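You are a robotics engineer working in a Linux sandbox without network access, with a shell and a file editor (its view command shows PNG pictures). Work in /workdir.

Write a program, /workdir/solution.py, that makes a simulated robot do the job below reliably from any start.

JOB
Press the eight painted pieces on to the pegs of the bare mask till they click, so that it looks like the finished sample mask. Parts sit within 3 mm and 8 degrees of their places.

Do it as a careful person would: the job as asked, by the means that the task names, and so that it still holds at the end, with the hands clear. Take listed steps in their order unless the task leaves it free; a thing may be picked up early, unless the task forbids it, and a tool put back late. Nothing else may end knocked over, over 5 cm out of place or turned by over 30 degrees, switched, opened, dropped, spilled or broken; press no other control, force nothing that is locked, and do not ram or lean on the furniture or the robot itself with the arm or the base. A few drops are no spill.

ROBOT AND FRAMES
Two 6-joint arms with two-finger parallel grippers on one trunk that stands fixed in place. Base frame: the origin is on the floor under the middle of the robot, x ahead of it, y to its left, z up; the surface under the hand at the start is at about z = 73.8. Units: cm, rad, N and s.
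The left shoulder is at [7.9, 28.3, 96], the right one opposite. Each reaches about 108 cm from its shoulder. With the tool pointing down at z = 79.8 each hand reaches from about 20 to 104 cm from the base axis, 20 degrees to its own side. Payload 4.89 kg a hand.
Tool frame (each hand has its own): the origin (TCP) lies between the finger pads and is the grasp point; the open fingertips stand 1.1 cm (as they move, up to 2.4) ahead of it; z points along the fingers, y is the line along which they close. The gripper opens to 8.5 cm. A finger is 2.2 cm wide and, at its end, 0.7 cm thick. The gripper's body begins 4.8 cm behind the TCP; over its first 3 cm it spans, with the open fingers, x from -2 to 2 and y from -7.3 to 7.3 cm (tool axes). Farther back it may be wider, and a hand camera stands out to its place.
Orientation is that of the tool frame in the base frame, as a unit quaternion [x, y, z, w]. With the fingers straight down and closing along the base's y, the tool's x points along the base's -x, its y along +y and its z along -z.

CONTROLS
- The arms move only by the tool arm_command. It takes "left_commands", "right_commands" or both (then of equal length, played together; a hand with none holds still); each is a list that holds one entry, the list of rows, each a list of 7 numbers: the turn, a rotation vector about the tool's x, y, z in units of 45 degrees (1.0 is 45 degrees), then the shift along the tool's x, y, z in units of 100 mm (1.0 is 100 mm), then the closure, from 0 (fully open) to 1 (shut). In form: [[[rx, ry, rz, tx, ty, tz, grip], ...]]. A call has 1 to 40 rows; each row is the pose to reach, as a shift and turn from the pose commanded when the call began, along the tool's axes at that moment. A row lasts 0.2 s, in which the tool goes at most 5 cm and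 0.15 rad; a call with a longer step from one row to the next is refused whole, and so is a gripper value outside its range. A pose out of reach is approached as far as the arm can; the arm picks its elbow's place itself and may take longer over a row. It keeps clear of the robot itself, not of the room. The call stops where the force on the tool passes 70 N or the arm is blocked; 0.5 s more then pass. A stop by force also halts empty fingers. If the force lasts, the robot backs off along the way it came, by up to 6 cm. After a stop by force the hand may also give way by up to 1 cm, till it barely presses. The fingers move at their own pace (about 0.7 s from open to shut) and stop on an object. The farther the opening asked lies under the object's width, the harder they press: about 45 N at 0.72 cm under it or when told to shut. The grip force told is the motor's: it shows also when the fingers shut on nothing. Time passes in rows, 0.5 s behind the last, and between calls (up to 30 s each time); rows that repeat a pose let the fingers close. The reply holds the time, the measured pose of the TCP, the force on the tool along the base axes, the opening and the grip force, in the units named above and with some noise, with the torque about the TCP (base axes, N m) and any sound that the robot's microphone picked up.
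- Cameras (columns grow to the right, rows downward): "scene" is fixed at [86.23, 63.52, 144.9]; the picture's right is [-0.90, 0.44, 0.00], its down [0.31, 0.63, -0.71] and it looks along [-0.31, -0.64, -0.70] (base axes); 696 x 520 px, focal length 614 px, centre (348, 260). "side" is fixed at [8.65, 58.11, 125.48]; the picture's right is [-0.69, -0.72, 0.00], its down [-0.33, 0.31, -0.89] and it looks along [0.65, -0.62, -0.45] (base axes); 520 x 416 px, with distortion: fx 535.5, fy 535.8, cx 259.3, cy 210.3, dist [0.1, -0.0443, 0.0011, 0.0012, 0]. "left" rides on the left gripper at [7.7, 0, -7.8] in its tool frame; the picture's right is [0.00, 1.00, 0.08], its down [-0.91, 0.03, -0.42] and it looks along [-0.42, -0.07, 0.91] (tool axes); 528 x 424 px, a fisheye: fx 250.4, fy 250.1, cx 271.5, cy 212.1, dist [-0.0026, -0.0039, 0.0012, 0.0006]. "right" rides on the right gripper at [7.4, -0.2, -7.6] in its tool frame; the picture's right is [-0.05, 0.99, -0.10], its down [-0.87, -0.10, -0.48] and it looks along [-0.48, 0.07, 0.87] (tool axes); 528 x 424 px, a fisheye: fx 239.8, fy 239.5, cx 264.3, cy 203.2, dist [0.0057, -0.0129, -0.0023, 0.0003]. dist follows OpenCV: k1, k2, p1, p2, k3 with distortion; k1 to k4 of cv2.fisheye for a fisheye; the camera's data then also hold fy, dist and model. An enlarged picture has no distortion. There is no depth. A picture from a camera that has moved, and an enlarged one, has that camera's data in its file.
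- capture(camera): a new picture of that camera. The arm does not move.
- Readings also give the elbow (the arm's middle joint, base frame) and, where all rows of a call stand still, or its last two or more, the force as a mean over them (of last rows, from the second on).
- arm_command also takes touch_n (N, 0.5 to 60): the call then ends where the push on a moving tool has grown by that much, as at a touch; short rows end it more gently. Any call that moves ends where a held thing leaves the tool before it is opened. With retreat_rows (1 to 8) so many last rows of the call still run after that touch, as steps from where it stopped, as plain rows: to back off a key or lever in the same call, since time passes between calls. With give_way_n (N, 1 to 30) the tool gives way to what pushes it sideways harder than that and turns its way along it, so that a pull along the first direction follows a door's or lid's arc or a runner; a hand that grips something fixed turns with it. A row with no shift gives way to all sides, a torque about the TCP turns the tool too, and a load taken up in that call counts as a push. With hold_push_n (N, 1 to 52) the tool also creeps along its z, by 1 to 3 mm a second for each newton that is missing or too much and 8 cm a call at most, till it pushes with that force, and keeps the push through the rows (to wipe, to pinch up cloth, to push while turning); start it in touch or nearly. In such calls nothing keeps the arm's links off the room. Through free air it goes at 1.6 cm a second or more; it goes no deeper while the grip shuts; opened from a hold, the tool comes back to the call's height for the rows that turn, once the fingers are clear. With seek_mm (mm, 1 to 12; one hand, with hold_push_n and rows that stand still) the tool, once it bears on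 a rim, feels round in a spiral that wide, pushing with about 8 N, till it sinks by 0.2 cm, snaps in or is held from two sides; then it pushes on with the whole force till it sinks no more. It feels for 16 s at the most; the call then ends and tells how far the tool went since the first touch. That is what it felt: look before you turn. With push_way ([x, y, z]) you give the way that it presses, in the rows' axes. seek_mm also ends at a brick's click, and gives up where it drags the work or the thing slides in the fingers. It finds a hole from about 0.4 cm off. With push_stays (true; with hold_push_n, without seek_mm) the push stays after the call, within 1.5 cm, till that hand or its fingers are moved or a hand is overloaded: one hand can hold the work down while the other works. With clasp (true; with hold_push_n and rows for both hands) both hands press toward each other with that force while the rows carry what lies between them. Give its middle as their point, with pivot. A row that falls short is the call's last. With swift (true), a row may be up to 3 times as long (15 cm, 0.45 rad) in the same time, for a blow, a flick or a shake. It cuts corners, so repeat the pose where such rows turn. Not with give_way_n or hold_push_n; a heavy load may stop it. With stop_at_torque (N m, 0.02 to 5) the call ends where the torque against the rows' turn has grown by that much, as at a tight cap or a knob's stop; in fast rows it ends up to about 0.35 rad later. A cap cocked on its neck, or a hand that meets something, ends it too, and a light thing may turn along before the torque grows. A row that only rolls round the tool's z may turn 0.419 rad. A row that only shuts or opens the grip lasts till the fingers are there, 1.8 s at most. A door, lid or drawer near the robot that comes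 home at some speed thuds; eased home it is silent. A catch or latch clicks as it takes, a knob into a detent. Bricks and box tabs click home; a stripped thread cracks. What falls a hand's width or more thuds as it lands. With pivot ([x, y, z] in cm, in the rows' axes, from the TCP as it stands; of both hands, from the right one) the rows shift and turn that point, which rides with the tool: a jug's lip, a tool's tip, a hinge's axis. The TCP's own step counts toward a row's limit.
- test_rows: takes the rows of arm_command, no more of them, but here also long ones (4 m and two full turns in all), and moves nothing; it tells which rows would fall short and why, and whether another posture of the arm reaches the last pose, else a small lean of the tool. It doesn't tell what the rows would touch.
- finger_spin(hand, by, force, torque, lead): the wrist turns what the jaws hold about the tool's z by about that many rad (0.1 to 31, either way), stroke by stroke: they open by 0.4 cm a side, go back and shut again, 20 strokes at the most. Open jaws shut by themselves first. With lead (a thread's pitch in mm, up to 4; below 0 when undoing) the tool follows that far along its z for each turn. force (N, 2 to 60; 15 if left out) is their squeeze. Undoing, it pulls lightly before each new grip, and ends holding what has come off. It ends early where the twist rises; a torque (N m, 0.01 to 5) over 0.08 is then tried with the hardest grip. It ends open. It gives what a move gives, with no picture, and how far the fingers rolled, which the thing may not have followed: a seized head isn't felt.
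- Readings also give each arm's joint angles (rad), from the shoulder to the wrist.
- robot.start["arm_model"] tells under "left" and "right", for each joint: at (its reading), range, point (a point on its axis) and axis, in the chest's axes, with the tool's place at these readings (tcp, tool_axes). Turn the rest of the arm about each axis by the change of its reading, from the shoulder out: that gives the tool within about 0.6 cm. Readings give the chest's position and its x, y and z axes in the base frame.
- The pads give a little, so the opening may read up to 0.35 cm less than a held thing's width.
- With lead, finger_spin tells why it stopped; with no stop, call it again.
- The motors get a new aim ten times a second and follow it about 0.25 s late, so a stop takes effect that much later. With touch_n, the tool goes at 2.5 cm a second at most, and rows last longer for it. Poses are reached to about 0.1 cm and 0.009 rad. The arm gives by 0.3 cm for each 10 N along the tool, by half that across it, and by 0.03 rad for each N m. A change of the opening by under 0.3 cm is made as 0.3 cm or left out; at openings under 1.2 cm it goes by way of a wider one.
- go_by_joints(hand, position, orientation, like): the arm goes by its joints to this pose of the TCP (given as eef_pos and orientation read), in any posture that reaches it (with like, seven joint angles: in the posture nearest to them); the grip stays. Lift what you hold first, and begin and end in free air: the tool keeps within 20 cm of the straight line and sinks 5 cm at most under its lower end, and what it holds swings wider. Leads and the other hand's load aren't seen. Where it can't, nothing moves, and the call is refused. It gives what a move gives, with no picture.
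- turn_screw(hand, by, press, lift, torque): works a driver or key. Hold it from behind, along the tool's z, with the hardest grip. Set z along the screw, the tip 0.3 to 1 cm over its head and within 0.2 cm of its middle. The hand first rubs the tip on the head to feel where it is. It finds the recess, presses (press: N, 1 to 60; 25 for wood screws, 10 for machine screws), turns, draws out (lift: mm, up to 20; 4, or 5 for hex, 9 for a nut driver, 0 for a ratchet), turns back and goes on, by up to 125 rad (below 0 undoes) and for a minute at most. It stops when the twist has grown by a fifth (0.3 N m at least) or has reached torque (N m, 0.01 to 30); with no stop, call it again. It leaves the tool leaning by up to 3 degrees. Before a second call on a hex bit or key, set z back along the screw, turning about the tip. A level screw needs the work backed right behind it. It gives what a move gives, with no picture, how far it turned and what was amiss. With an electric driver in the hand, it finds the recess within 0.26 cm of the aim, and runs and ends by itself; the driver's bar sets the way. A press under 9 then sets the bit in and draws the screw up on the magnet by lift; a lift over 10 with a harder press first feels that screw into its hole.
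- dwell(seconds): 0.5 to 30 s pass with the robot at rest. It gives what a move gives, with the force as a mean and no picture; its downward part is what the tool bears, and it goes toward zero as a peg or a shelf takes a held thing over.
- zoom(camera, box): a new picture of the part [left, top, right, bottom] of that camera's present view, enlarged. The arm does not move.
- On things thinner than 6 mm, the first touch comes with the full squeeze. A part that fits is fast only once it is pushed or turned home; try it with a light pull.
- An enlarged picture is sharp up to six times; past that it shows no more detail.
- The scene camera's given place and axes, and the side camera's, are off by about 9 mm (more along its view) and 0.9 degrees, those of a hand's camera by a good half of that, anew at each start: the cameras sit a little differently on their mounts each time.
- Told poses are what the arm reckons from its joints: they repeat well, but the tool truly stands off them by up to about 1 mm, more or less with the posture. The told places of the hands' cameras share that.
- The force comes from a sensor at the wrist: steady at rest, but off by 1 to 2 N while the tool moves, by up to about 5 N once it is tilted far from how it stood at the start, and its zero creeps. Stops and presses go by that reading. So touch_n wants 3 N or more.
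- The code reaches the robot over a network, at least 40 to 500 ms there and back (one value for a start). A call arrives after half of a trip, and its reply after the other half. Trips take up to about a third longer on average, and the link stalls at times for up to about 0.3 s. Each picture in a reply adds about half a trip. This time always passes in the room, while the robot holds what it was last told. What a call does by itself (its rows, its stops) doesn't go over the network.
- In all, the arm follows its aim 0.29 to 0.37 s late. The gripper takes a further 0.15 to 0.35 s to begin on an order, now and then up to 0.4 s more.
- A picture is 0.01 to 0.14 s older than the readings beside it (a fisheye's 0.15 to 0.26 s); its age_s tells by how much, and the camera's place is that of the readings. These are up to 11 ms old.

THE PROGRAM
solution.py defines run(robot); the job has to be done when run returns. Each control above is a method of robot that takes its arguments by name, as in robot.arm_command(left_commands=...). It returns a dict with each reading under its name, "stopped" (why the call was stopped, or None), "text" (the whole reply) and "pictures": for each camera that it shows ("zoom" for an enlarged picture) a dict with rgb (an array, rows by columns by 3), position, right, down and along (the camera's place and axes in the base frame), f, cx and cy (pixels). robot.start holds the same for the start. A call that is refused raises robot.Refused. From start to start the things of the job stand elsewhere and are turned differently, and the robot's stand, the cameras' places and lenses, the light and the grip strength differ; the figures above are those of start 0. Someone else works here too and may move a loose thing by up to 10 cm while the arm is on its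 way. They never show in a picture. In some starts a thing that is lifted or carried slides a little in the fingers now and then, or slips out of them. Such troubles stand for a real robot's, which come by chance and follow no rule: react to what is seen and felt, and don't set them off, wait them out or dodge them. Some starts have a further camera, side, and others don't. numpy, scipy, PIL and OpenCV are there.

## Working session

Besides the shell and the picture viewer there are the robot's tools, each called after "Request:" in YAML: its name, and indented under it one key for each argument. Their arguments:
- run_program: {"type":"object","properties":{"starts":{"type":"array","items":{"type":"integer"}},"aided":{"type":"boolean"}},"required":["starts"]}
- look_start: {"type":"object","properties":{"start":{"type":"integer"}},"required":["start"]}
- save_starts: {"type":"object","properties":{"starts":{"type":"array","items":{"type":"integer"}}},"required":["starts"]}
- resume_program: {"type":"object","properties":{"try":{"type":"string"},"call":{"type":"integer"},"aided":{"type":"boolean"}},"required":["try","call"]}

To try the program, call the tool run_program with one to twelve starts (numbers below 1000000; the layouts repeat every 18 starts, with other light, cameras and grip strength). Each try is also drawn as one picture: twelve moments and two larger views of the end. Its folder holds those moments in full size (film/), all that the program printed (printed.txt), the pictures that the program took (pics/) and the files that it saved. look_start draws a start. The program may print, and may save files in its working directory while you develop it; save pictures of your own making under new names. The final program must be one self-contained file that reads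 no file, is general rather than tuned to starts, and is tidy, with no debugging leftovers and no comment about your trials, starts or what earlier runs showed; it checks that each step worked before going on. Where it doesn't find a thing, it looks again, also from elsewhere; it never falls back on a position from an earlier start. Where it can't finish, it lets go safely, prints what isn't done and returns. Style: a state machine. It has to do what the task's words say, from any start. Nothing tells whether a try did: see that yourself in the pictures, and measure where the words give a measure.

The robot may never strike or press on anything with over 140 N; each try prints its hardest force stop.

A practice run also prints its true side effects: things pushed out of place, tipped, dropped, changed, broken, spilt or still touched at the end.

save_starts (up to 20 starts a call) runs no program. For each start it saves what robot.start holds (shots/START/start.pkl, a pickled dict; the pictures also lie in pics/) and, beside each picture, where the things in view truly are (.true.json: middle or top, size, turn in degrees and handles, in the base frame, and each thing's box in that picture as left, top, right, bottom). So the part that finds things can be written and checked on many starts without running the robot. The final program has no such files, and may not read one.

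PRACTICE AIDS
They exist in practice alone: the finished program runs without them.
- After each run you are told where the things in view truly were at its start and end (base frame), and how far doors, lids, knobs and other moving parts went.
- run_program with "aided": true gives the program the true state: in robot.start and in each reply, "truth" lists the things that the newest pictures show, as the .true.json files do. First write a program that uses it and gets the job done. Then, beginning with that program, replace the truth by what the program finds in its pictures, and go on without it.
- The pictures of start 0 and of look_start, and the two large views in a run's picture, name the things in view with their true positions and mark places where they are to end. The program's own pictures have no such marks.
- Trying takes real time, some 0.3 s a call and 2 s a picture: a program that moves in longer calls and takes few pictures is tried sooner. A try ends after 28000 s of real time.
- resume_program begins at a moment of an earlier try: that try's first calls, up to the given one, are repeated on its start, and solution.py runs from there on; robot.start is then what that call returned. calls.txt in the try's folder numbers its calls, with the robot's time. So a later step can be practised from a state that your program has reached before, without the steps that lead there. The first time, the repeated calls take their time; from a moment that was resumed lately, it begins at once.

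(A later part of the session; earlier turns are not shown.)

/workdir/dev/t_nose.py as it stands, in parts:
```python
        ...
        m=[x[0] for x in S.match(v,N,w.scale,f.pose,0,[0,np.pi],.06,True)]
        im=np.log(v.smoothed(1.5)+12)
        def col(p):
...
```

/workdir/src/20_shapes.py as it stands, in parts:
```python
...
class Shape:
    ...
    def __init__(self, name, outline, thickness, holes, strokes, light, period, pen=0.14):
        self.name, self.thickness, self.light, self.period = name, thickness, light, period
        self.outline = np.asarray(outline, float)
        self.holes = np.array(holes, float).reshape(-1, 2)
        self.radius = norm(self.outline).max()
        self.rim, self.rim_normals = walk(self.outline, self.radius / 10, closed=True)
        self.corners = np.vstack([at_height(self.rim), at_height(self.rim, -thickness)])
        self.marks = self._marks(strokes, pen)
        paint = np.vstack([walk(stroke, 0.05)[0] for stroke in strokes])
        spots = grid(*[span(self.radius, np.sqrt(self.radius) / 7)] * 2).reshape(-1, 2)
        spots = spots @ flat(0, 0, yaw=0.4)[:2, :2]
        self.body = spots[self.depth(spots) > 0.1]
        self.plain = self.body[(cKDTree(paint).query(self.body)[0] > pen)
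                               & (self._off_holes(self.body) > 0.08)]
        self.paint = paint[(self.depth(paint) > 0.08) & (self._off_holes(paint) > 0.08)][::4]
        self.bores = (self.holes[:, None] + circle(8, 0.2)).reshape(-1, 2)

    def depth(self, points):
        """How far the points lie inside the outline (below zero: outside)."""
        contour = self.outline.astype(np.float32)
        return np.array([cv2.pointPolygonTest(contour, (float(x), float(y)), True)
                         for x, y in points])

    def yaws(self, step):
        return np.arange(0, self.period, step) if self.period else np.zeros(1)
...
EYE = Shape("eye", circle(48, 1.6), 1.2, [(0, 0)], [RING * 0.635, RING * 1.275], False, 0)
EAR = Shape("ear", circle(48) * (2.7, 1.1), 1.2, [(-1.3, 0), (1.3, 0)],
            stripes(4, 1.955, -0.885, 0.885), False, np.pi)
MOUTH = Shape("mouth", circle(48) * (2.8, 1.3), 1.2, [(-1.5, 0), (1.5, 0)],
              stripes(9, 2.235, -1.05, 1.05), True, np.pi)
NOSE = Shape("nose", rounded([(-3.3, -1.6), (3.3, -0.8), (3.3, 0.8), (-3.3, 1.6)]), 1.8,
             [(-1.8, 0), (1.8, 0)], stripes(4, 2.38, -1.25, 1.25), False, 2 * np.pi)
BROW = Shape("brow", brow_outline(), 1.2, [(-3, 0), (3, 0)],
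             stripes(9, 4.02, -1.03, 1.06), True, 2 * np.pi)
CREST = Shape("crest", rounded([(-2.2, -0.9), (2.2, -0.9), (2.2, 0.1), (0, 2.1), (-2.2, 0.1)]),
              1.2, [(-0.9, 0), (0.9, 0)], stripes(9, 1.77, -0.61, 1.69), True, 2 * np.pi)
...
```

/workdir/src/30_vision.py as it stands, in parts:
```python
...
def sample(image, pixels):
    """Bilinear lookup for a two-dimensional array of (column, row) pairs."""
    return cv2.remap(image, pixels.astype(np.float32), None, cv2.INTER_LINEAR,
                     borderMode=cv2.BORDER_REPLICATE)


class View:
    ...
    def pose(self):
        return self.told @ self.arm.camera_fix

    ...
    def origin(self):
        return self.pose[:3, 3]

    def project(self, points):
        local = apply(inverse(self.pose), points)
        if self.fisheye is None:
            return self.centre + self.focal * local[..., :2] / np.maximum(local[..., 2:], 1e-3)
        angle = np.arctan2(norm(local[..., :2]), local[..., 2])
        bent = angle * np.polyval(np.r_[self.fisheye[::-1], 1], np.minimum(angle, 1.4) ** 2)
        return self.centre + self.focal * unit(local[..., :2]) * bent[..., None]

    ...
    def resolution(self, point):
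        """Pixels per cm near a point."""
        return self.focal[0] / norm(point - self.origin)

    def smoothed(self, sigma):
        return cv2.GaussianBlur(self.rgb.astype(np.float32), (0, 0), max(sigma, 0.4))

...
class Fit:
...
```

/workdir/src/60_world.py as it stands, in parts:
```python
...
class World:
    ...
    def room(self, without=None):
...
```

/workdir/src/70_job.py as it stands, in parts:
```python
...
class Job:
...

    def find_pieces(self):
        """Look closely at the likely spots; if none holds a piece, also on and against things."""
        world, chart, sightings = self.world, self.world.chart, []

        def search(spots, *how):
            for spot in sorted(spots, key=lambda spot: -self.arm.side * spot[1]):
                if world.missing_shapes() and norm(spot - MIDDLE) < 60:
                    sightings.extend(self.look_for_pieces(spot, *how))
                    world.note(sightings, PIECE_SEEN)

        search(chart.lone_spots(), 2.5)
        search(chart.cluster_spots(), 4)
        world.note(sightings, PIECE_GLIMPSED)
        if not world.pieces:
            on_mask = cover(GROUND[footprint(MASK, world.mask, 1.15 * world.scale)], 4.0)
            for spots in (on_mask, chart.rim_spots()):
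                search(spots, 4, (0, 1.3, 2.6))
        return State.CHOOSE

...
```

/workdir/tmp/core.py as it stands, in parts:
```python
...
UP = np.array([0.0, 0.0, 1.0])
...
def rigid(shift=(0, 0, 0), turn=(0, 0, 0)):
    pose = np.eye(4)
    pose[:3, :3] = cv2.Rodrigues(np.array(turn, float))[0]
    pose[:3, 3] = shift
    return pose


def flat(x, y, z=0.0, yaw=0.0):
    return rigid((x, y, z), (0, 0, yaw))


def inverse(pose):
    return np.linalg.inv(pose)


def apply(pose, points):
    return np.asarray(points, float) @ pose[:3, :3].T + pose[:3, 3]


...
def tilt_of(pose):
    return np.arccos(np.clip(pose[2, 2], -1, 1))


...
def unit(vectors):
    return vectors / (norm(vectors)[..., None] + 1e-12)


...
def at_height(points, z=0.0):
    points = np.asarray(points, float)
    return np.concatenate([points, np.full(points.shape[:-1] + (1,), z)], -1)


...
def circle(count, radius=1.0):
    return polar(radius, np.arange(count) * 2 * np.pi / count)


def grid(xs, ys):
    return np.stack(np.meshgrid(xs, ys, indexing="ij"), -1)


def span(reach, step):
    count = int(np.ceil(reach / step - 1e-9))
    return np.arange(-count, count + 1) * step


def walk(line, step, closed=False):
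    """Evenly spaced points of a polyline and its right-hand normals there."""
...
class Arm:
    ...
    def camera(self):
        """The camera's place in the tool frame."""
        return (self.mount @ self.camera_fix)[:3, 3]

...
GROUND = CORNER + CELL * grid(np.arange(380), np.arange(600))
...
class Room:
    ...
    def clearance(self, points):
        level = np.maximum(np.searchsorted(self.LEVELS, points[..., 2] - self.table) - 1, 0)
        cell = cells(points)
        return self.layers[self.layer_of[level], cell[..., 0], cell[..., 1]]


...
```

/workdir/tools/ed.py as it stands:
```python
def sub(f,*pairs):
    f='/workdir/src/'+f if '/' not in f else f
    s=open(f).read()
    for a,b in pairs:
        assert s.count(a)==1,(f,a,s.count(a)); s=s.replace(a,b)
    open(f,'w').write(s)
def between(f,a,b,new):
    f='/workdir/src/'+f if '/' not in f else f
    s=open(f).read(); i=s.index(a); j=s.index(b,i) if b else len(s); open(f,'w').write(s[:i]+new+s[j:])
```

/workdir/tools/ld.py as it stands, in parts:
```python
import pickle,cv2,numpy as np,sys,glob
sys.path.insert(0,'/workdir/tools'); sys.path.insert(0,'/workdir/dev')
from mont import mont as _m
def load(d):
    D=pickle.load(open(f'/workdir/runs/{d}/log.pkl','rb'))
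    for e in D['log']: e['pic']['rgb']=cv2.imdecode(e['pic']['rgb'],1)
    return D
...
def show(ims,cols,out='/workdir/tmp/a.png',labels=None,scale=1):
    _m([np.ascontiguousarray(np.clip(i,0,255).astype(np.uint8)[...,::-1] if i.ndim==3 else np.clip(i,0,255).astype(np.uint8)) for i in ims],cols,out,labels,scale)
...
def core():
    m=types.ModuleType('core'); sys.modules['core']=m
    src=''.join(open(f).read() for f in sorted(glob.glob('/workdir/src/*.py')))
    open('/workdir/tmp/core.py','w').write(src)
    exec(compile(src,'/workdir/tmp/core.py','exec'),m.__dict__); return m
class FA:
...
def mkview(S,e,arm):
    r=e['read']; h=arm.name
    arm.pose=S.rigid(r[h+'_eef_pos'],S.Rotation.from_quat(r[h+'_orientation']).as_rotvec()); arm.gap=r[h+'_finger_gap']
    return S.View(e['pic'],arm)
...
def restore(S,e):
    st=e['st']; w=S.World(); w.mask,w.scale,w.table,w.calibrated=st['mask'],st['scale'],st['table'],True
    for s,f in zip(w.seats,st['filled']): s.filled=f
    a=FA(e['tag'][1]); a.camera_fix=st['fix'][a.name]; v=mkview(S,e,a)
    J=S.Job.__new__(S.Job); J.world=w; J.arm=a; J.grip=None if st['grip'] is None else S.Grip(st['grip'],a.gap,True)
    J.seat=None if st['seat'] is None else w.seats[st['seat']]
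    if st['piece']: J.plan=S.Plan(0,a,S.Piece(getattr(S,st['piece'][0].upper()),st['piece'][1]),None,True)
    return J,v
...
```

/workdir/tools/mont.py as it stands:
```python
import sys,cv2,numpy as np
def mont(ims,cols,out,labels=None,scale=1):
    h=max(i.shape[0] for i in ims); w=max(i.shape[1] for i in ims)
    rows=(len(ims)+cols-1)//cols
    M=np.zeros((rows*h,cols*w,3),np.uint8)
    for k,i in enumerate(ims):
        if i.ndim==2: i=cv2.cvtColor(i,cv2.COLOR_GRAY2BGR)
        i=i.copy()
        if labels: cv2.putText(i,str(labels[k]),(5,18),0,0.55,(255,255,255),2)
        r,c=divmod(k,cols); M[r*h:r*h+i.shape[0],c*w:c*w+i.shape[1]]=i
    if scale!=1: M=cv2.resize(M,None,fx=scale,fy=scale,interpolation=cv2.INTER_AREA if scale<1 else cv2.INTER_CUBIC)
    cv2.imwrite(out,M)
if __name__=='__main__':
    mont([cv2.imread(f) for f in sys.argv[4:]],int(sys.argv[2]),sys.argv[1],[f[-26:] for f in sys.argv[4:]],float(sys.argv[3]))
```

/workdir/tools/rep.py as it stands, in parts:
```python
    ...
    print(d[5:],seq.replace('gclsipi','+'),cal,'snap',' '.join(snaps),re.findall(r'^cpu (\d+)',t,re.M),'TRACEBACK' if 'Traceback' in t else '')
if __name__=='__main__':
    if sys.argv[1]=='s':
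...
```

```bash
cd /workdir && cat > dev/t_stereo.py <<'EOF'
import sys,glob,time; sys.path.insert(0,'/workdir/tools')
from ld import *
S=core(); globals().update({k:v for k,v in S.__dict__.items() if not k.startswith('__')})
def scene(d,src):
    L=load(d)['log']; L0=load(src)['log']; e=[x for x in L0 if x['state']=='find_pieces' and x['n']<={'12':420,'17':436,'20':664}[d[-2:]]][-1]
    J,_=restore(S,e); w=J.world; Z=[x for x in L if x['tag'][0]=='zoom']; a=FA(Z[0]['tag'][1]); a.camera_fix=e['st']['fix'][a.name]
    V=[mkview(S,x,a) for x in Z]; return w,[V[k::4] for k in range(4)]
def spot_of(v,z):
    d=v.pose[:3,:3]@np.r_[(v.size/2-v.centre)/v.focal,1]; return v.origin+d*(z-v.origin[2])/d[2]
def sweep(views,middle,radius,step=.06,win=2.5):
    axis=span(radius,step); ground=middle+at_height(grid(axis,axis)); cam=views[0].origin
    rays=(cam-ground)/(cam[2]-middle[2]); levels=np.arange(-0.6,7,.12)
    cor=np.array([(0,0),(0,1),(1,0),(1,1)])*(len(axis)-1)
    pics=[np.log((v.smoothed(.8)+15)/(v.smoothed(3)+15)) for v in views]
    pics=[p/np.sqrt(cv2.GaussianBlur((p**2).sum(-1),(0,0),2)+.01**2)[...,None] for p in pics]
    def warp(v,p,l):
        H=cv2.getPerspectiveTransform(v.project((ground[tuple(cor.T)]+l*rays[tuple(cor.T)])).astype(np.float32),cor[:,::-1].astype(np.float32))
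        return cv2.warpPerspective(p,H,(len(axis),)*2)
    def loc(a,b): return cv2.GaussianBlur(cv2.transform(a*b,np.ones((1,3))),(0,0),win)
    ref=warp(views[0],pics[0],0); rr=loc(ref,ref); sc=[]
    for l in levels:
        o=[warp(v,p,l) for v,p in zip(views[1:],pics[1:])]
        sc.append(np.mean([loc(ref,x)/np.sqrt(rr*loc(x,x)+1e-6) for x in o],0))
    sc=np.array(sc); return levels[sc.argmax(0)],sc.max(0),warp(views[0],views[0].rgb,0)
RUNS=(('015_start12','014_start12'),('016_start17','014_start17'),('017_start20','014_start20'))
if __name__=='__main__':
  ims=[]
  for d,s in RUNS:
    w,VV=scene(d,s); V=VV[int(sys.argv[1])]; t=time.time()
    print(V[0].size,V[0].resolution(w.mask[:3,3]))
    h,c,im=sweep(V,spot_of(V[0],w.table),*((17,.07) if sys.argv[1]=='0' else (10,.05))); print(time.time()-t)
    col=cv2.applyColorMap(np.clip((h+.6)*40,0,255).astype(np.uint8),cv2.COLORMAP_TURBO)[...,::-1]
    ims+=[im,col*(c>.5)[...,None],np.dstack([c*255]*3)]
  show(ims,3)
EOF
python3 dev/t_stereo.py 0
```

```text
[528 528] 12.882294642425412
0.9954354763031006
[528 528] 8.538950361547084
0.8009579181671143
[528 528] 7.316130338159246
0.8667211532592773
```

View /workdir/tmp/a.png

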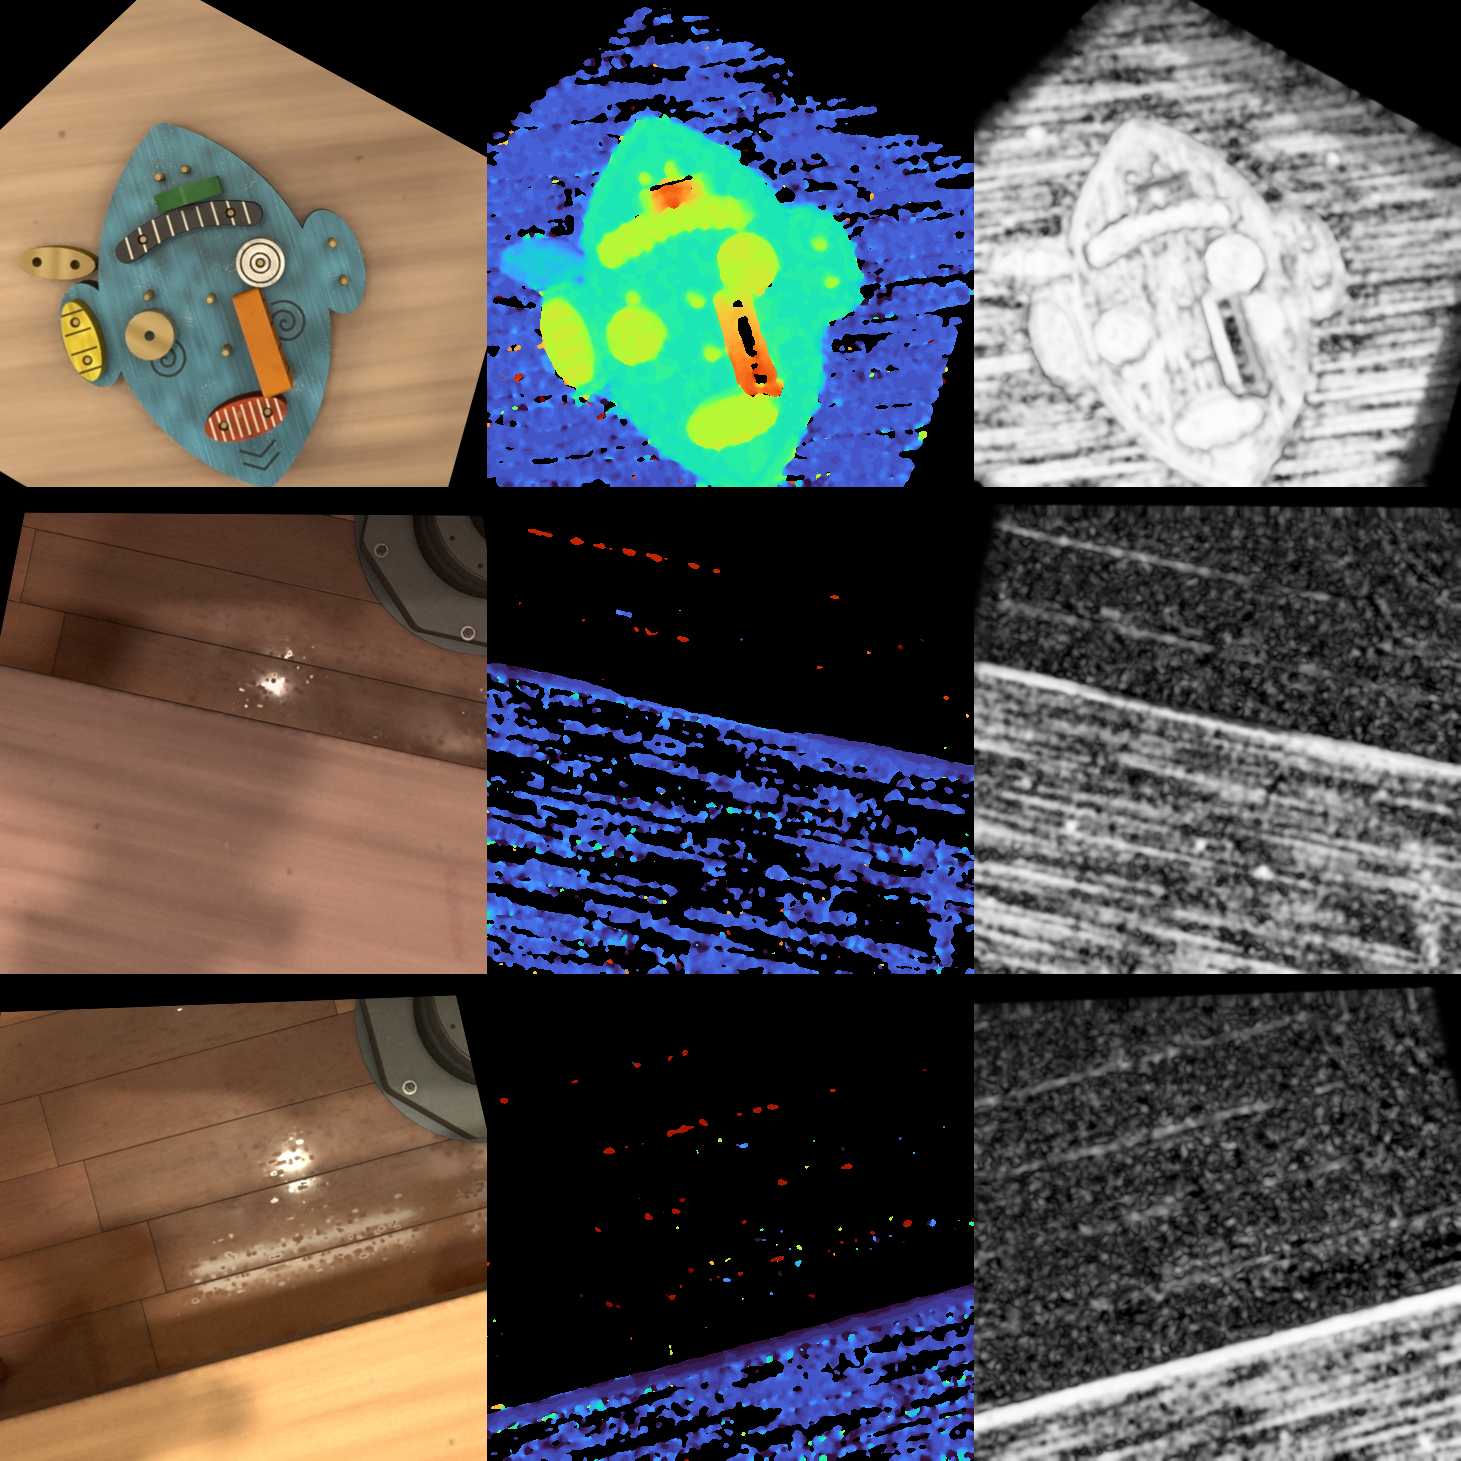

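Request:
resume_program:
  try: "014_start17"
  call: 433

```text
start 17: the program ran to its end; ended at 949 s after 27 calls; force stops 0; side effects: none; picture: runs/018_start17/film.png
truly, at the start (base frame, cm): 
truly, at the end (base frame, cm):
```

Request:
resume_program:
  try: "014_start20"
  call: 661

```text
start 20: the program ran to its end; ended at 1345 s after 27 calls; force stops 0; side effects: none; picture: runs/019_start20/film.png
truly, at the start (base frame, cm): bare mask middle [56.3, 18.4, 75.2], turned -138.0 degrees; mask nose middle [79.6, 28.5, 74.7], turned 137.0 degrees; mask eye middle [85.5, -13.3, 74.4], turned 57.0 degrees; mask eye middle [63.4, -0.2, 74.4], turned -15.0 degrees; mask brow middle [47.8, 51.6, 74.4], turned 155.0 degrees; mask mouth middle [63.4, 47.0, 74.4], turned -139.0 degrees; mask ear middle [69.9, -10.3, 74.4], turned 146.0 degrees; mask ear middle [80.7, 5.8, 74.4], turned -164.0 degrees; mask crest middle [71.9, 35.6, 74.4], turned -64.0 degrees; green tag middle [79.5, -24.2, 75.6], turned 8.0 degrees; brown paint bottle middle [91.2, -1.9, 78.6], turned -128.0 degrees; orange tag middle [80.6, -32.7, 75.6], turned 8.0 degrees; drying board middle [86.8, -27.5, 74.6], turned -82.0 degrees; sample mask middle [99.8, 27.9, 88.9], turned -75.0 degrees; red tag middle [93.0, -22.4, 75.6], turned 8.0 degrees; washi tape middle [47.3, 74.8, 74.7], turned -37.0 degrees
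truly, at the end (base frame, cm): bare mask middle [56.3, 18.4, 75.2], turned -139.0 degrees; mask nose middle [55.1, 20.0, 77.8], turned -138.0 degrees; mask eye middle [57.6, 15.1, 76.2], turned 123.0 degrees; mask eye middle [60.9, 19.5, 76.2], turned -6.0 degrees; mask brow middle [60.5, 11.2, 76.2], turned -136.0 degrees; mask mouth middle [54.7, 23.2, 76.2], turned -139.0 degrees; mask ear middle [49.6, 11.9, 77.1], turned 46.0 degrees; mask ear middle [53.6, 9.4, 76.2], turned -134.0 degrees; mask crest middle [69.3, 11.2, 75.3], turned -99.0 degrees
```

```bash
cd /workdir && python3 -c "
import json,glob,collections
D=collections.defaultdict(set)
for f in glob.glob('shots/*/pics/*.true.json'):
    for t in json.load(open(f))['things']: D[t['name']].add(tuple(t.get('size',())))
for k,v in D.items(): print(k,len(v),sorted(v)[0],sorted(v)[-1])
"
```

```text
bare mask 16 (19.4, 23.7, 2.6) (22.5, 27.4, 3.0)
mask nose 12 (2.9, 6.1, 1.7) (3.3, 7.1, 1.9)
mask eye 5 (3.0, 3.0, 1.1) (3.4, 3.4, 1.3)
mask brow 13 (9.2, 2.4, 1.1) (10.7, 2.7, 1.3)
mask mouth 10 (5.2, 2.4, 1.1) (6.0, 2.8, 1.3)
mask ear 10 (2.0, 5.0, 1.1) (2.4, 5.8, 1.3)
mask crest 8 (4.0, 2.7, 1.1) (4.7, 3.1, 1.3)
ink cube 3 (3.2, 3.2, 1.9) (3.3, 3.3, 1.9)
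washi tape 3 (4.0, 4.0, 1.9) (4.5, 4.5, 2.2)
green tag 11 (10.0, 5.0, 0.2) (10.7, 5.4, 0.2)
red tag 8 (10.0, 5.0, 0.2) (10.7, 5.4, 0.2)
glue bottle 1 (6.6, 4.2, 17.5) (6.6, 4.2, 17.5)
drying board 8 (14.8, 23.1, 1.7) (15.9, 24.9, 1.8)
blue tag 6 (10.0, 5.0, 0.2) (10.7, 5.4, 0.2)
orange tag 8 (10.0, 5.0, 0.2) (10.7, 5.4, 0.2)
brown paint bottle 1 (3.5, 3.5, 9.8) (3.5, 3.5, 9.8)
thumb nut 1 (2.4, 2.4, 1.3) (2.4, 2.4, 1.3)
green paint bottle 1 (3.5, 3.5, 9.8) (3.5, 3.5, 9.8)
sample mask 2 (25.9, 19.5, 28.3) (26.2, 19.6, 28.5)
```

```bash
cd /workdir && cat > src/55_relief.py <<'EOF'


# ------------------------------------------------- pieces that have fallen

def texture(view):
    """The fine pattern of a picture, brought to the same strength everywhere."""
    detail = np.log((view.smoothed(0.8) + 15) / (view.smoothed(3) + 15))
    return detail / np.sqrt(local_product(detail, detail) + 1e-4)[..., None]


def local_product(first, second):
    return cv2.GaussianBlur(cv2.transform(first * second, np.ones((1, 3))), (0, 0), 2.3)


def relief(views, middle, radius, step=0.07):
    """The surface that the first view shows round a point of the table, as a grid of points.
    Each lies at the height at which the other views agree best with the first."""
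    ground = middle + at_height(grid(*[span(radius, step)] * 2))
    rays = (views[0].origin - ground) / (views[0].origin - middle)[2]
    rows, columns = np.array([(0, 0, 1, 1), (0, 1, 0, 1)]) * (len(ground) - 1)
    levels, textures = np.arange(-0.6, 7, 0.12), [texture(view) for view in views]

    def laid_out(index, level):
        pixels = views[index].project(ground[rows, columns] + level * rays[rows, columns])
        warp = cv2.getPerspectiveTransform(np.float32(pixels), np.float32(np.c_[columns, rows]))
        return cv2.warpPerspective(textures[index], warp, ground.shape[:2])

    first = laid_out(0, 0)
    power, agreement = local_product(first, first), []
    for level in levels:
        others = [laid_out(index, level) for index in range(1, len(views))]
        agreement.append(np.mean([local_product(first, other)
                                  / np.sqrt(power * local_product(other, other) + 1e-6)
                                  for other in others], axis=0))
    gaps, nearest = ndimage.distance_transform_edt(np.max(agreement, axis=0) < 0.55,
                                                   return_indices=True)
    heights = levels[np.argmax(agreement, axis=0)][tuple(nearest)] * (gaps * step < 0.9)
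    return ground[::2, ::2] + ndimage.median_filter(heights[::2, ::2], 5)[..., None] * rays[::2, ::2]


def lumps(surface, room):
    """The points of each small thing on a surface that the room does not account for."""
    extra = (surface[..., 2] > room.table + 0.55) & (room.clearance(surface - 0.55 * UP) > 0.25)
    labels, count = ndimage.label(ndimage.binary_opening(extra, iterations=3))
    cores = [surface[ndimage.binary_erosion(labels == k)][::3] for k in range(1, count + 1)]
    return [core for core in cores if 25 < len(core) < 700]


def fit_lump(lump, camera, shape, scale):
    """The pose in which a piece best explains a lump, with its painted face towards the camera."""
    skin, normals = shape.skin * scale, shape.skin_normals
    tree, middle, fits = cKDTree(lump), lump.mean(0), []
    along = np.linalg.svd(lump - middle, full_matrices=False)[2][0]
    for yaw, roll in grid((0, np.pi), np.arange(-1, 3) * np.pi / 4).reshape(-1, 2):
        pose = (flat(*middle, np.arctan2(along[1], along[0]) + yaw) @ rigid(turn=(roll, 0, 0))
                @ rigid(-skin.mean(0)))
        for _ in range(20):
            shown = skin[normals @ unit(apply(inverse(pose), camera)) > 0.35]
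            outward, on_skin = cKDTree(apply(pose, shown)).query(lump)
            inward, on_lump = tree.query(apply(pose, shown))
            model, seen = np.vstack([shown[on_skin], shown]), np.vstack([lump, lump[on_lump]])
            turn = Rotation.align_vectors(seen - seen.mean(0), model - model.mean(0))[0]
            pose = rigid(seen.mean(0), turn.as_rotvec()) @ rigid(-model.mean(0))
        if apply(inverse(pose), camera)[2] < 0:
            pose = pose @ shape.flip
        fits.append(Fit(pose, np.exp(-(np.mean(outward ** 2) + np.mean(inward ** 2)) / 0.2)))
    return max(fits, key=lambda found: found.quality)
EOF
cat > /tmp/e.py <<'EOF'
import sys; sys.path.insert(0,'/workdir/tools')
from ed import *
sub('20_shapes.py',
('''        self.bores = (self.holes[:, None] + circle(8, 0.2)).reshape(-1, 2)
''','''        self.bores = (self.holes[:, None] + circle(8, 0.2)).reshape(-1, 2)
        wall, outward = walk(self.outline, self.radius / 12, closed=True)
        sheets = [(at_height(self.body), UP), (at_height(self.body, -thickness), -UP)] + [
            (at_height(wall, -z), at_height(outward)) for z in np.linspace(0.1, thickness - 0.1, 6)]
        self.skin = np.vstack([points for points, _ in sheets])
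        self.skin_normals = np.vstack([np.broadcast_to(way, p.shape) for p, way in sheets])
        lengthwise = self.depth(self.rim * (1, -1)).min() > -0.05  # how its mirror line runs
        self.flip = rigid(-thickness * UP, (np.pi, 0, 0) if lengthwise else (0, np.pi, 0))
'''))
EOF
python3 /tmp/e.py
cat > dev/t_stray.py <<'EOF'
import sys; sys.path.insert(0,'/workdir/dev')
from t_stereo import *
ims=[]
for d,s in (('015_start12','014_start12'),('018_start17','014_start17'),('019_start20','014_start20')):
    w,VV=scene(d,s); V=VV[0]; t=time.time(); v=V[0]
    P=relief(V,np.r_[w.mask[:2,3],w.table],18)
    class C: heights=np.zeros(GROUND.shape[:2])
    w.chart=C; im=cv2.resize(v.rgb,None,fx=1.4,fy=1.4)
    for l in lumps(P,w.room()):
        F={sh:fit_lump(l,v.origin,sh,w.scale) for sh in(EYE,EAR,MOUTH,NOSE,BROW,CREST)}; b=max(F,key=lambda k:F[k].quality)
        print(d,len(l),l.mean(0).round(1),' '.join('%s %.2f'%(k.name,f.quality) for k,f in F.items()),'tilt %.0f'%np.degrees(tilt_of(F[b].pose)),apply(F[b].pose,b.skin*w.scale).mean(0))
        for p in v.project(l)*1.4: im[int(p[1]),int(p[0])]=(0,0,255)
        for z,c in((0,(255,0,255)),(-b.thickness,(255,255,255))): cv2.polylines(im,[np.int32(v.project(apply(F[b].pose,at_height(b.outline,z)*w.scale))*1.4+.7)],True,c,1)
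    print(time.time()-t); c=(v.project(w.mask[:3,3])*1.4).astype(int).clip(270,460); ims.append(im[c[1]-270:c[1]+270,c[0]-270:c[0]+270])
show(ims,3)
EOF
python3 dev/t_stray.py
```

```text
015_start12 94 [53.2  8.1 77.2] eye 0.34 ear 0.14 mouth 0.12 nose 0.01 brow 0.00 crest 0.50 tilt 89 [53.238  7.988 76.099]
015_start12 214 [58.  -1.5 74.5] eye 0.36 ear 0.52 mouth 0.58 nose 0.18 brow 0.00 crest 0.53 tilt 5 [58.151 -1.565 73.908]
015_start12 300 [62.8 12.7 77.3] eye 0.02 ear 0.39 mouth 0.45 nose 0.63 brow 0.19 crest 0.15 tilt 92 [63.199 12.82  76.149]
015_start12 194 [62.6  5.5 76.2] eye 0.81 ear 0.47 mouth 0.53 nose 0.10 brow 0.00 crest 0.69 tilt 1 [62.584  5.423 75.65 ]
2.2916743755340576
018_start17 45 [ 75.9 -10.7  74.5] eye 0.11 ear 0.13 mouth 0.08 nose 0.05 brow 0.00 crest 0.11 tilt 54 [ 75.75  -10.608  74.141]
018_start17 360 [ 80.7 -17.2  77.2] eye 0.01 ear 0.23 mouth 0.29 nose 0.54 brow 0.22 crest 0.08 tilt 9 [ 80.834 -17.146  76.414]
018_start17 505 [ 88.3 -23.8  76.7] eye 0.00 ear 0.00 mouth 0.00 nose 0.05 brow 0.21 crest 0.00 tilt 63 [ 88.444 -23.421  76.288]
018_start17 277 [90.2 -9.2 74.6] eye 0.05 ear 0.34 mouth 0.42 nose 0.36 brow 0.10 crest 0.19 tilt 20 [90.294 -9.269 74.187]
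018_start17 372 [ 97.8 -32.8  75.1] eye 0.00 ear 0.00 mouth 0.00 nose 0.01 brow 0.20 crest 0.00 tilt 79 [ 98.162 -32.419  74.767]
3.026293992996216
019_start20 43 [45.7 20.2 74.8] eye 0.06 ear 0.00 mouth 0.00 nose 0.00 brow 0.00 crest 0.07 tilt 65 [45.922 20.026 74.35 ]
019_start20 244 [69.5 11.1 75.7] eye 0.21 ear 0.18 mouth 0.16 nose 0.05 brow 0.00 crest 0.55 tilt 84 [69.497 11.069 75.012]
1.7548625469207764
```

View /workdir/tmp/a.png

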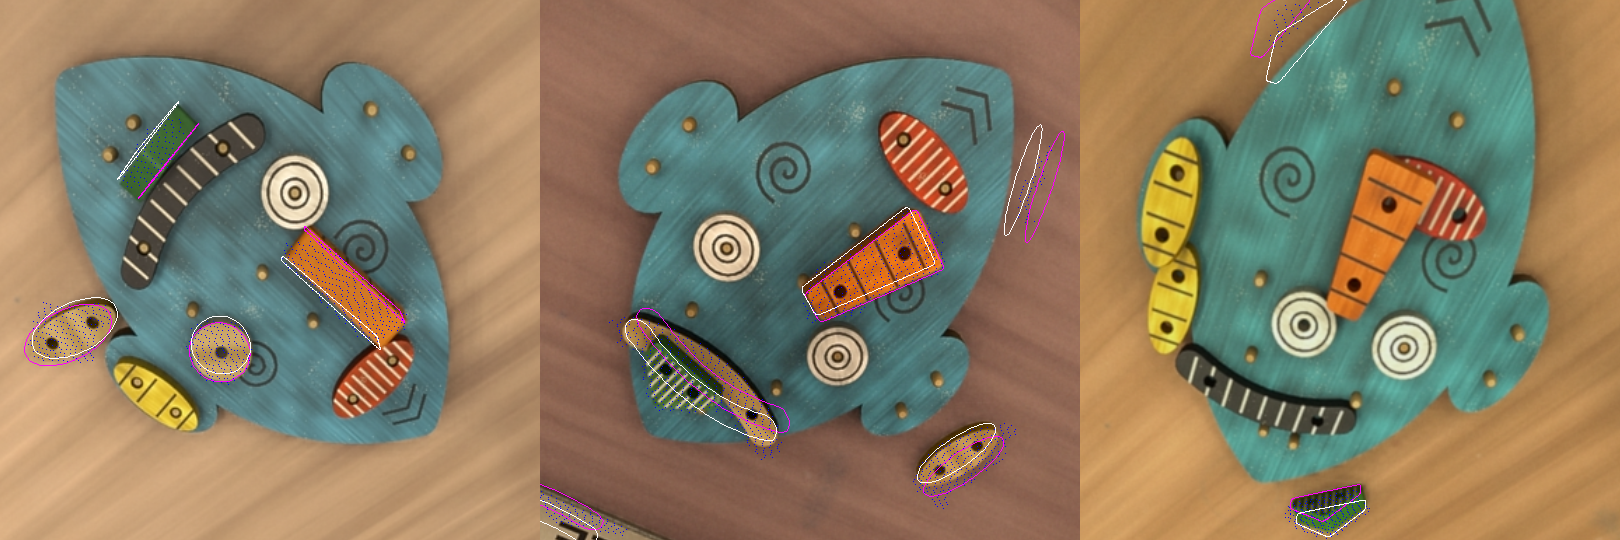

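```bash
cd /workdir && cat > /tmp/e.py <<'EOF'
import sys; sys.path.insert(0,'/workdir/tools')
from ed import *
between('55_relief.py','def lumps(','def fit_lump(','''def lumps(view, surface, room):
    """The points of each small thing on a surface that the room does not account for."""
    known = (surface[..., 2] < room.table + 0.55) | (room.clearance(surface - 0.55 * UP) < 0.25)
    colours = np.log(sample(view.smoothed(0.8), view.project(surface)) + 15)
    plain = ndimage.morphological_gradient(colours, (2, 2, 1)).max(-1) < 0.06
    known = ndimage.binary_dilation(known, iterations=6, mask=plain & (surface[..., 2] < room.table + 2))
    labels, count = ndimage.label(ndimage.binary_opening(~known, iterations=3))
    found = [surface[labels == label][::3] for label in range(1, count + 1)]
    return [lump for lump in found if 35 < len(lump) < 800]


''')
EOF
python3 /tmp/e.py; sed -i 's/lumps(P,/lumps(v,P,/' dev/t_stray.py; python3 dev/t_stray.py; sed -i 's/mask=plain & (surface\[..., 2\] < room.table + 2))/mask=plain)/' src/55_relief.py; python3 dev/t_stray.py
```

```text
015_start12 116 [53.2  8.  77.1] eye 0.28 ear 0.15 mouth 0.13 nose 0.02 brow 0.00 crest 0.44 tilt 85 [53.32   8.005 76.055]
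015_start12 149 [58.1 -1.4 74.5] eye 0.50 ear 0.58 mouth 0.57 nose 0.08 brow 0.00 crest 0.60 tilt 4 [58.277 -1.588 73.917]
015_start12 342 [62.8 12.7 77.3] eye 0.01 ear 0.32 mouth 0.33 nose 0.51 brow 0.20 crest 0.12 tilt 13 [63.178 12.779 76.461]
015_start12 220 [62.6  5.4 76.2] eye 0.72 ear 0.41 mouth 0.50 nose 0.13 brow 0.00 crest 0.60 tilt 1 [62.587  5.4   75.635]
2.2955472469329834
018_start17 400 [ 80.8 -17.1  77.2] eye 0.00 ear 0.16 mouth 0.20 nose 0.47 brow 0.20 crest 0.04 tilt 15 [ 80.825 -17.107  76.489]
018_start17 556 [ 88.3 -23.8  76.7] eye 0.00 ear 0.00 mouth 0.00 nose 0.04 brow 0.18 crest 0.00 tilt 61 [ 88.459 -23.425  76.278]
018_start17 225 [90.  -9.4 74.6] eye 0.23 ear 0.60 mouth 0.66 nose 0.33 brow 0.03 crest 0.48 tilt 13 [90.127 -9.417 74.244]
018_start17 199 [ 97.4 -35.   75.4] eye 0.36 ear 0.47 mouth 0.47 nose 0.16 brow 0.00 crest 0.47 tilt 73 [ 97.678 -35.181  75.123]
018_start17 111 [ 98.5 -28.7  74.8] eye 0.16 ear 0.39 mouth 0.37 nose 0.11 brow 0.01 crest 0.29 tilt 86 [ 98.738 -28.842  74.379]
2.9244601726531982
019_start20 231 [69.5 11.4 75.8] eye 0.36 ear 0.17 mouth 0.16 nose 0.03 brow 0.00 crest 0.69 tilt 85 [69.497 11.198 75.001]
1.4418623447418213
015_start12 149 [58.1 -1.4 74.5] eye 0.50 ear 0.58 mouth 0.57 nose 0.08 brow 0.00 crest 0.60 tilt 4 [58.277 -1.588 73.917]
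015_start12 295 [62.7 12.8 77.3] eye 0.02 ear 0.36 mouth 0.35 nose 0.49 brow 0.18 crest 0.15 tilt 97 [63.127 12.81  76.127]
015_start12 201 [62.6  5.4 76.2] eye 0.76 ear 0.49 mouth 0.56 nose 0.14 brow 0.00 crest 0.63 tilt 1 [62.615  5.44  75.641]
1.908682107925415
018_start17 379 [ 80.7 -17.1  77.2] eye 0.01 ear 0.22 mouth 0.28 nose 0.58 brow 0.21 crest 0.08 tilt 13 [ 80.815 -17.125  76.5  ]
018_start17 526 [ 88.3 -23.7  76.7] eye 0.00 ear 0.00 mouth 0.01 nose 0.07 brow 0.20 crest 0.00 tilt 62 [ 88.414 -23.424  76.274]
018_start17 225 [90.  -9.4 74.6] eye 0.23 ear 0.60 mouth 0.66 nose 0.33 brow 0.03 crest 0.48 tilt 13 [90.127 -9.417 74.244]
018_start17 166 [ 97.3 -35.1  75.3] eye 0.32 ear 0.48 mouth 0.47 nose 0.14 brow 0.00 crest 0.46 tilt 79 [ 97.627 -35.208  75.085]
018_start17 106 [ 98.5 -28.5  74.7] eye 0.22 ear 0.52 mouth 0.49 nose 0.10 brow 0.01 crest 0.30 tilt 42 [ 99.089 -28.772  74.07 ]
2.755518674850464
019_start20 212 [69.4 11.4 75.7] eye 0.37 ear 0.20 mouth 0.19 nose 0.02 brow 0.00 crest 0.72 tilt 87 [69.478 11.198 74.967]
1.2878990173339844
```

View /workdir/tmp/a.png

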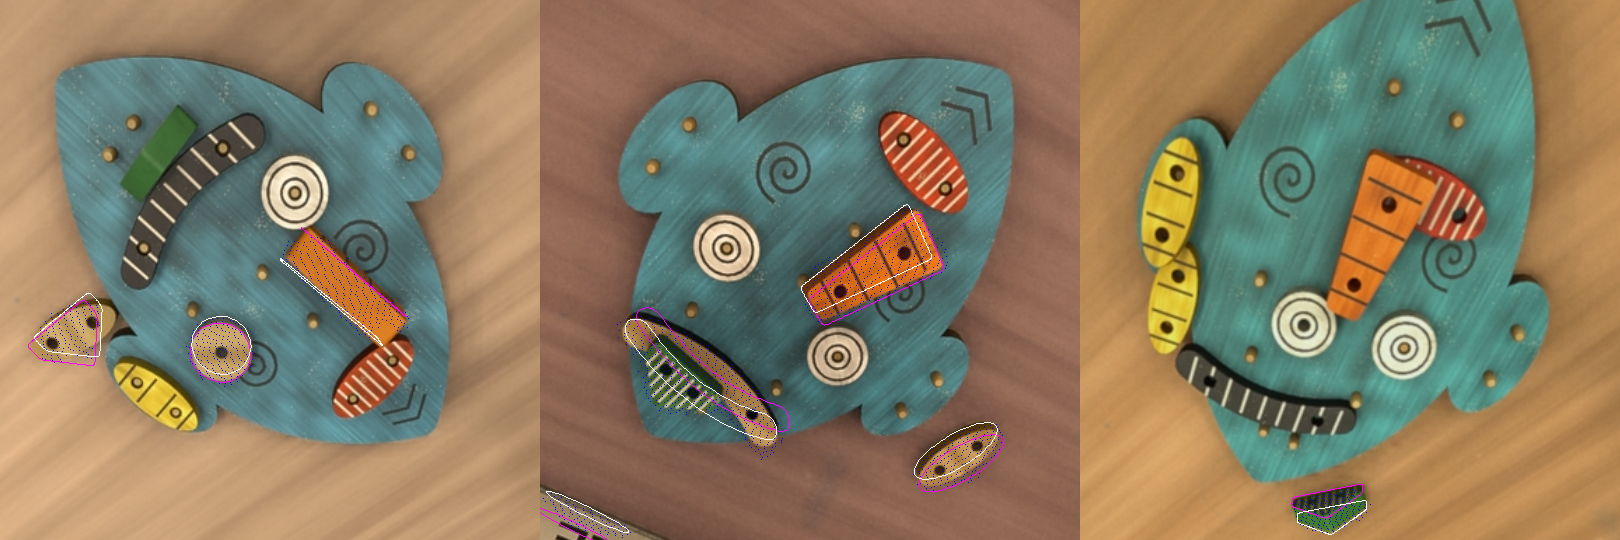

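```bash
cd /workdir && cat > /tmp/e.py <<'EOF'
import sys; sys.path.insert(0,'/workdir/tools')
from ed import *
between('55_relief.py','def lumps(','def fit_lump(','''def lumps(surface, room):
    """The points of each small thing on a surface that the room does not account for."""
    extra = (surface[..., 2] > room.table + 0.55) & (room.clearance(surface - 0.55 * UP) > 0.25)
    labels, count = ndimage.label(ndimage.binary_opening(extra, iterations=3))
    cores = [surface[ndimage.binary_erosion(labels == k)][::3] for k in range(1, count + 1)]
    return [core for core in cores if 25 < len(core) < 700]


''')
EOF
python3 /tmp/e.py; sed -i 's/lumps(v,P,/lumps(P,/' dev/t_stray.py
cat > /tmp/v.py <<'EOF'
import sys; sys.path.insert(0,'/workdir/dev')
from t_stereo import *
src=open('src/55_relief.py').read(); ims=[]
sc=[(scene('018_start17','014_start17'),(89,-11)),(scene('015_start12','014_start12'),(57,3)),(scene('019_start20','014_start20'),(66,11))]
for (w,VV),xy in sc:
  V=VV[0]; mid=np.r_[xy,w.table]
  for k,reps in enumerate(([],[('smoothed(0.8)','smoothed(0.6)'),('smoothed(3)','smoothed(1.5)')],[('smoothed(0.8)','smoothed(0.6)'),('smoothed(3)','smoothed(1.5)'),('2.3)','1.6)'),('< 0.55,','< 0.65,')])):
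    s=src
    for a,b in reps: s=s.replace(a,b)
    s=s.replace("    heights = levels[","    global GAP; GAP=gaps[::2,::2]\n    heights = levels[")
    G=dict(S.__dict__); exec(s,G); P=G['relief'](V,mid,8)
    if k==0: ims.append(sample(V[0].rgb,V[0].project(P)))
    ims.append(cv2.applyColorMap(np.clip((P[...,2]-w.table+.6)*45,0,255).astype(np.uint8),cv2.COLORMAP_TURBO)[...,::-1]*np.where(G['GAP']>0,.55,1)[...,None])
show([cv2.resize(i,None,fx=2.6,fy=2.6,interpolation=0) for i in ims],4)
EOF
python3 /tmp/v.py
```

```text
(no output)
```

View /workdir/tmp/a.png

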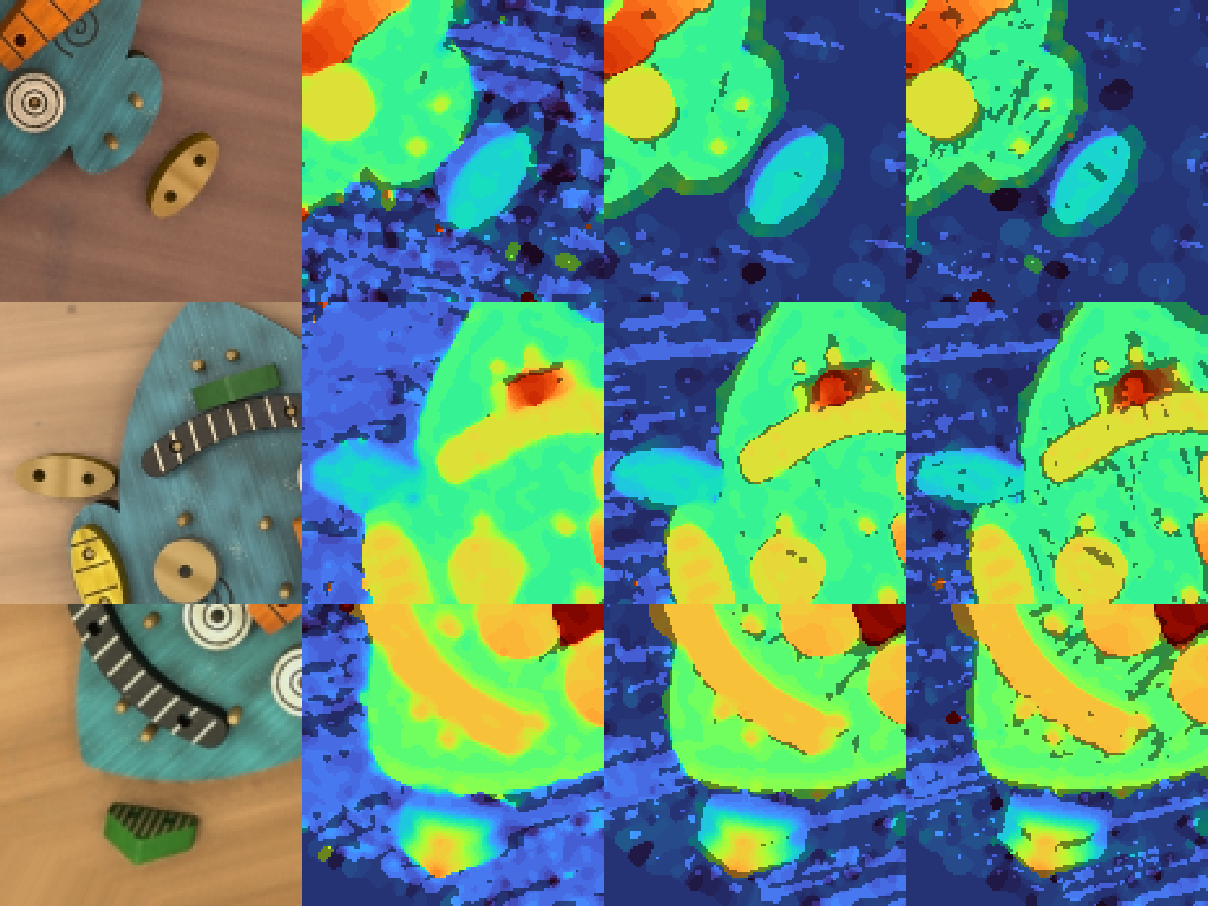

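```bash
cd /workdir && cat > /tmp/e.py <<'EOF'
import sys; sys.path.insert(0,'/workdir/tools')
from ed import *
between('55_relief.py','    gaps, nearest =','def lumps(','''    heights, clear = levels[np.argmax(agreement, axis=0)], np.max(agreement, axis=0) > 0.55
    nearest = ndimage.distance_transform_edt(~clear, return_indices=True)[1]
    solid = ndimage.binary_closing(clear & (heights > 0.3), iterations=6)
    heights = ndimage.median_filter(heights[tuple(nearest)] * ndimage.binary_fill_holes(solid), 7)
    return (ground + heights[..., None] * rays)[::2, ::2]


''')
sub('55_relief.py',('smoothed(0.8)','smoothed(0.6)'),('smoothed(3)','smoothed(1.7)'),('2.3)','2.0)'))
EOF
python3 /tmp/e.py; python3 dev/t_stray.py
```

```text
015_start12 87 [53.3  8.1 77.3] eye 0.38 ear 0.08 mouth 0.09 nose 0.01 brow 0.00 crest 0.54 tilt 88 [53.31   8.043 76.142]
015_start12 188 [58.1 -1.6 74.5] eye 0.31 ear 0.65 mouth 0.64 nose 0.23 brow 0.01 crest 0.55 tilt 19 [58.182 -1.716 74.007]
015_start12 293 [62.8 12.8 77.4] eye 0.03 ear 0.50 mouth 0.57 nose 0.77 brow 0.21 crest 0.21 tilt 91 [63.199 12.948 76.207]
015_start12 182 [62.6  5.4 76.3] eye 0.85 ear 0.48 mouth 0.53 nose 0.09 brow 0.00 crest 0.68 tilt 0 [62.585  5.433 75.667]
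2.4837212562561035
018_start17 341 [ 80.7 -17.1  77.3] eye 0.01 ear 0.26 mouth 0.31 nose 0.62 brow 0.22 crest 0.09 tilt 9 [ 80.766 -17.169  76.439]
018_start17 463 [ 88.2 -23.8  76.8] eye 0.00 ear 0.01 mouth 0.02 nose 0.11 brow 0.25 crest 0.00 tilt 64 [ 88.324 -23.537  76.324]
018_start17 193 [90.  -9.5 74.7] eye 0.24 ear 0.60 mouth 0.60 nose 0.26 brow 0.01 crest 0.47 tilt 18 [90.116 -9.369 74.2  ]
018_start17 32 [ 98.5 -28.9  74.5] eye 0.06 ear 0.03 mouth 0.02 nose 0.00 brow 0.00 crest 0.05 tilt 94 [ 98.72  -29.114  74.219]
2.5322110652923584
019_start20 228 [69.4 11.2 75.7] eye 0.24 ear 0.21 mouth 0.19 nose 0.03 brow 0.00 crest 0.65 tilt 86 [69.46  11.08  75.045]
1.6130526065826416
```

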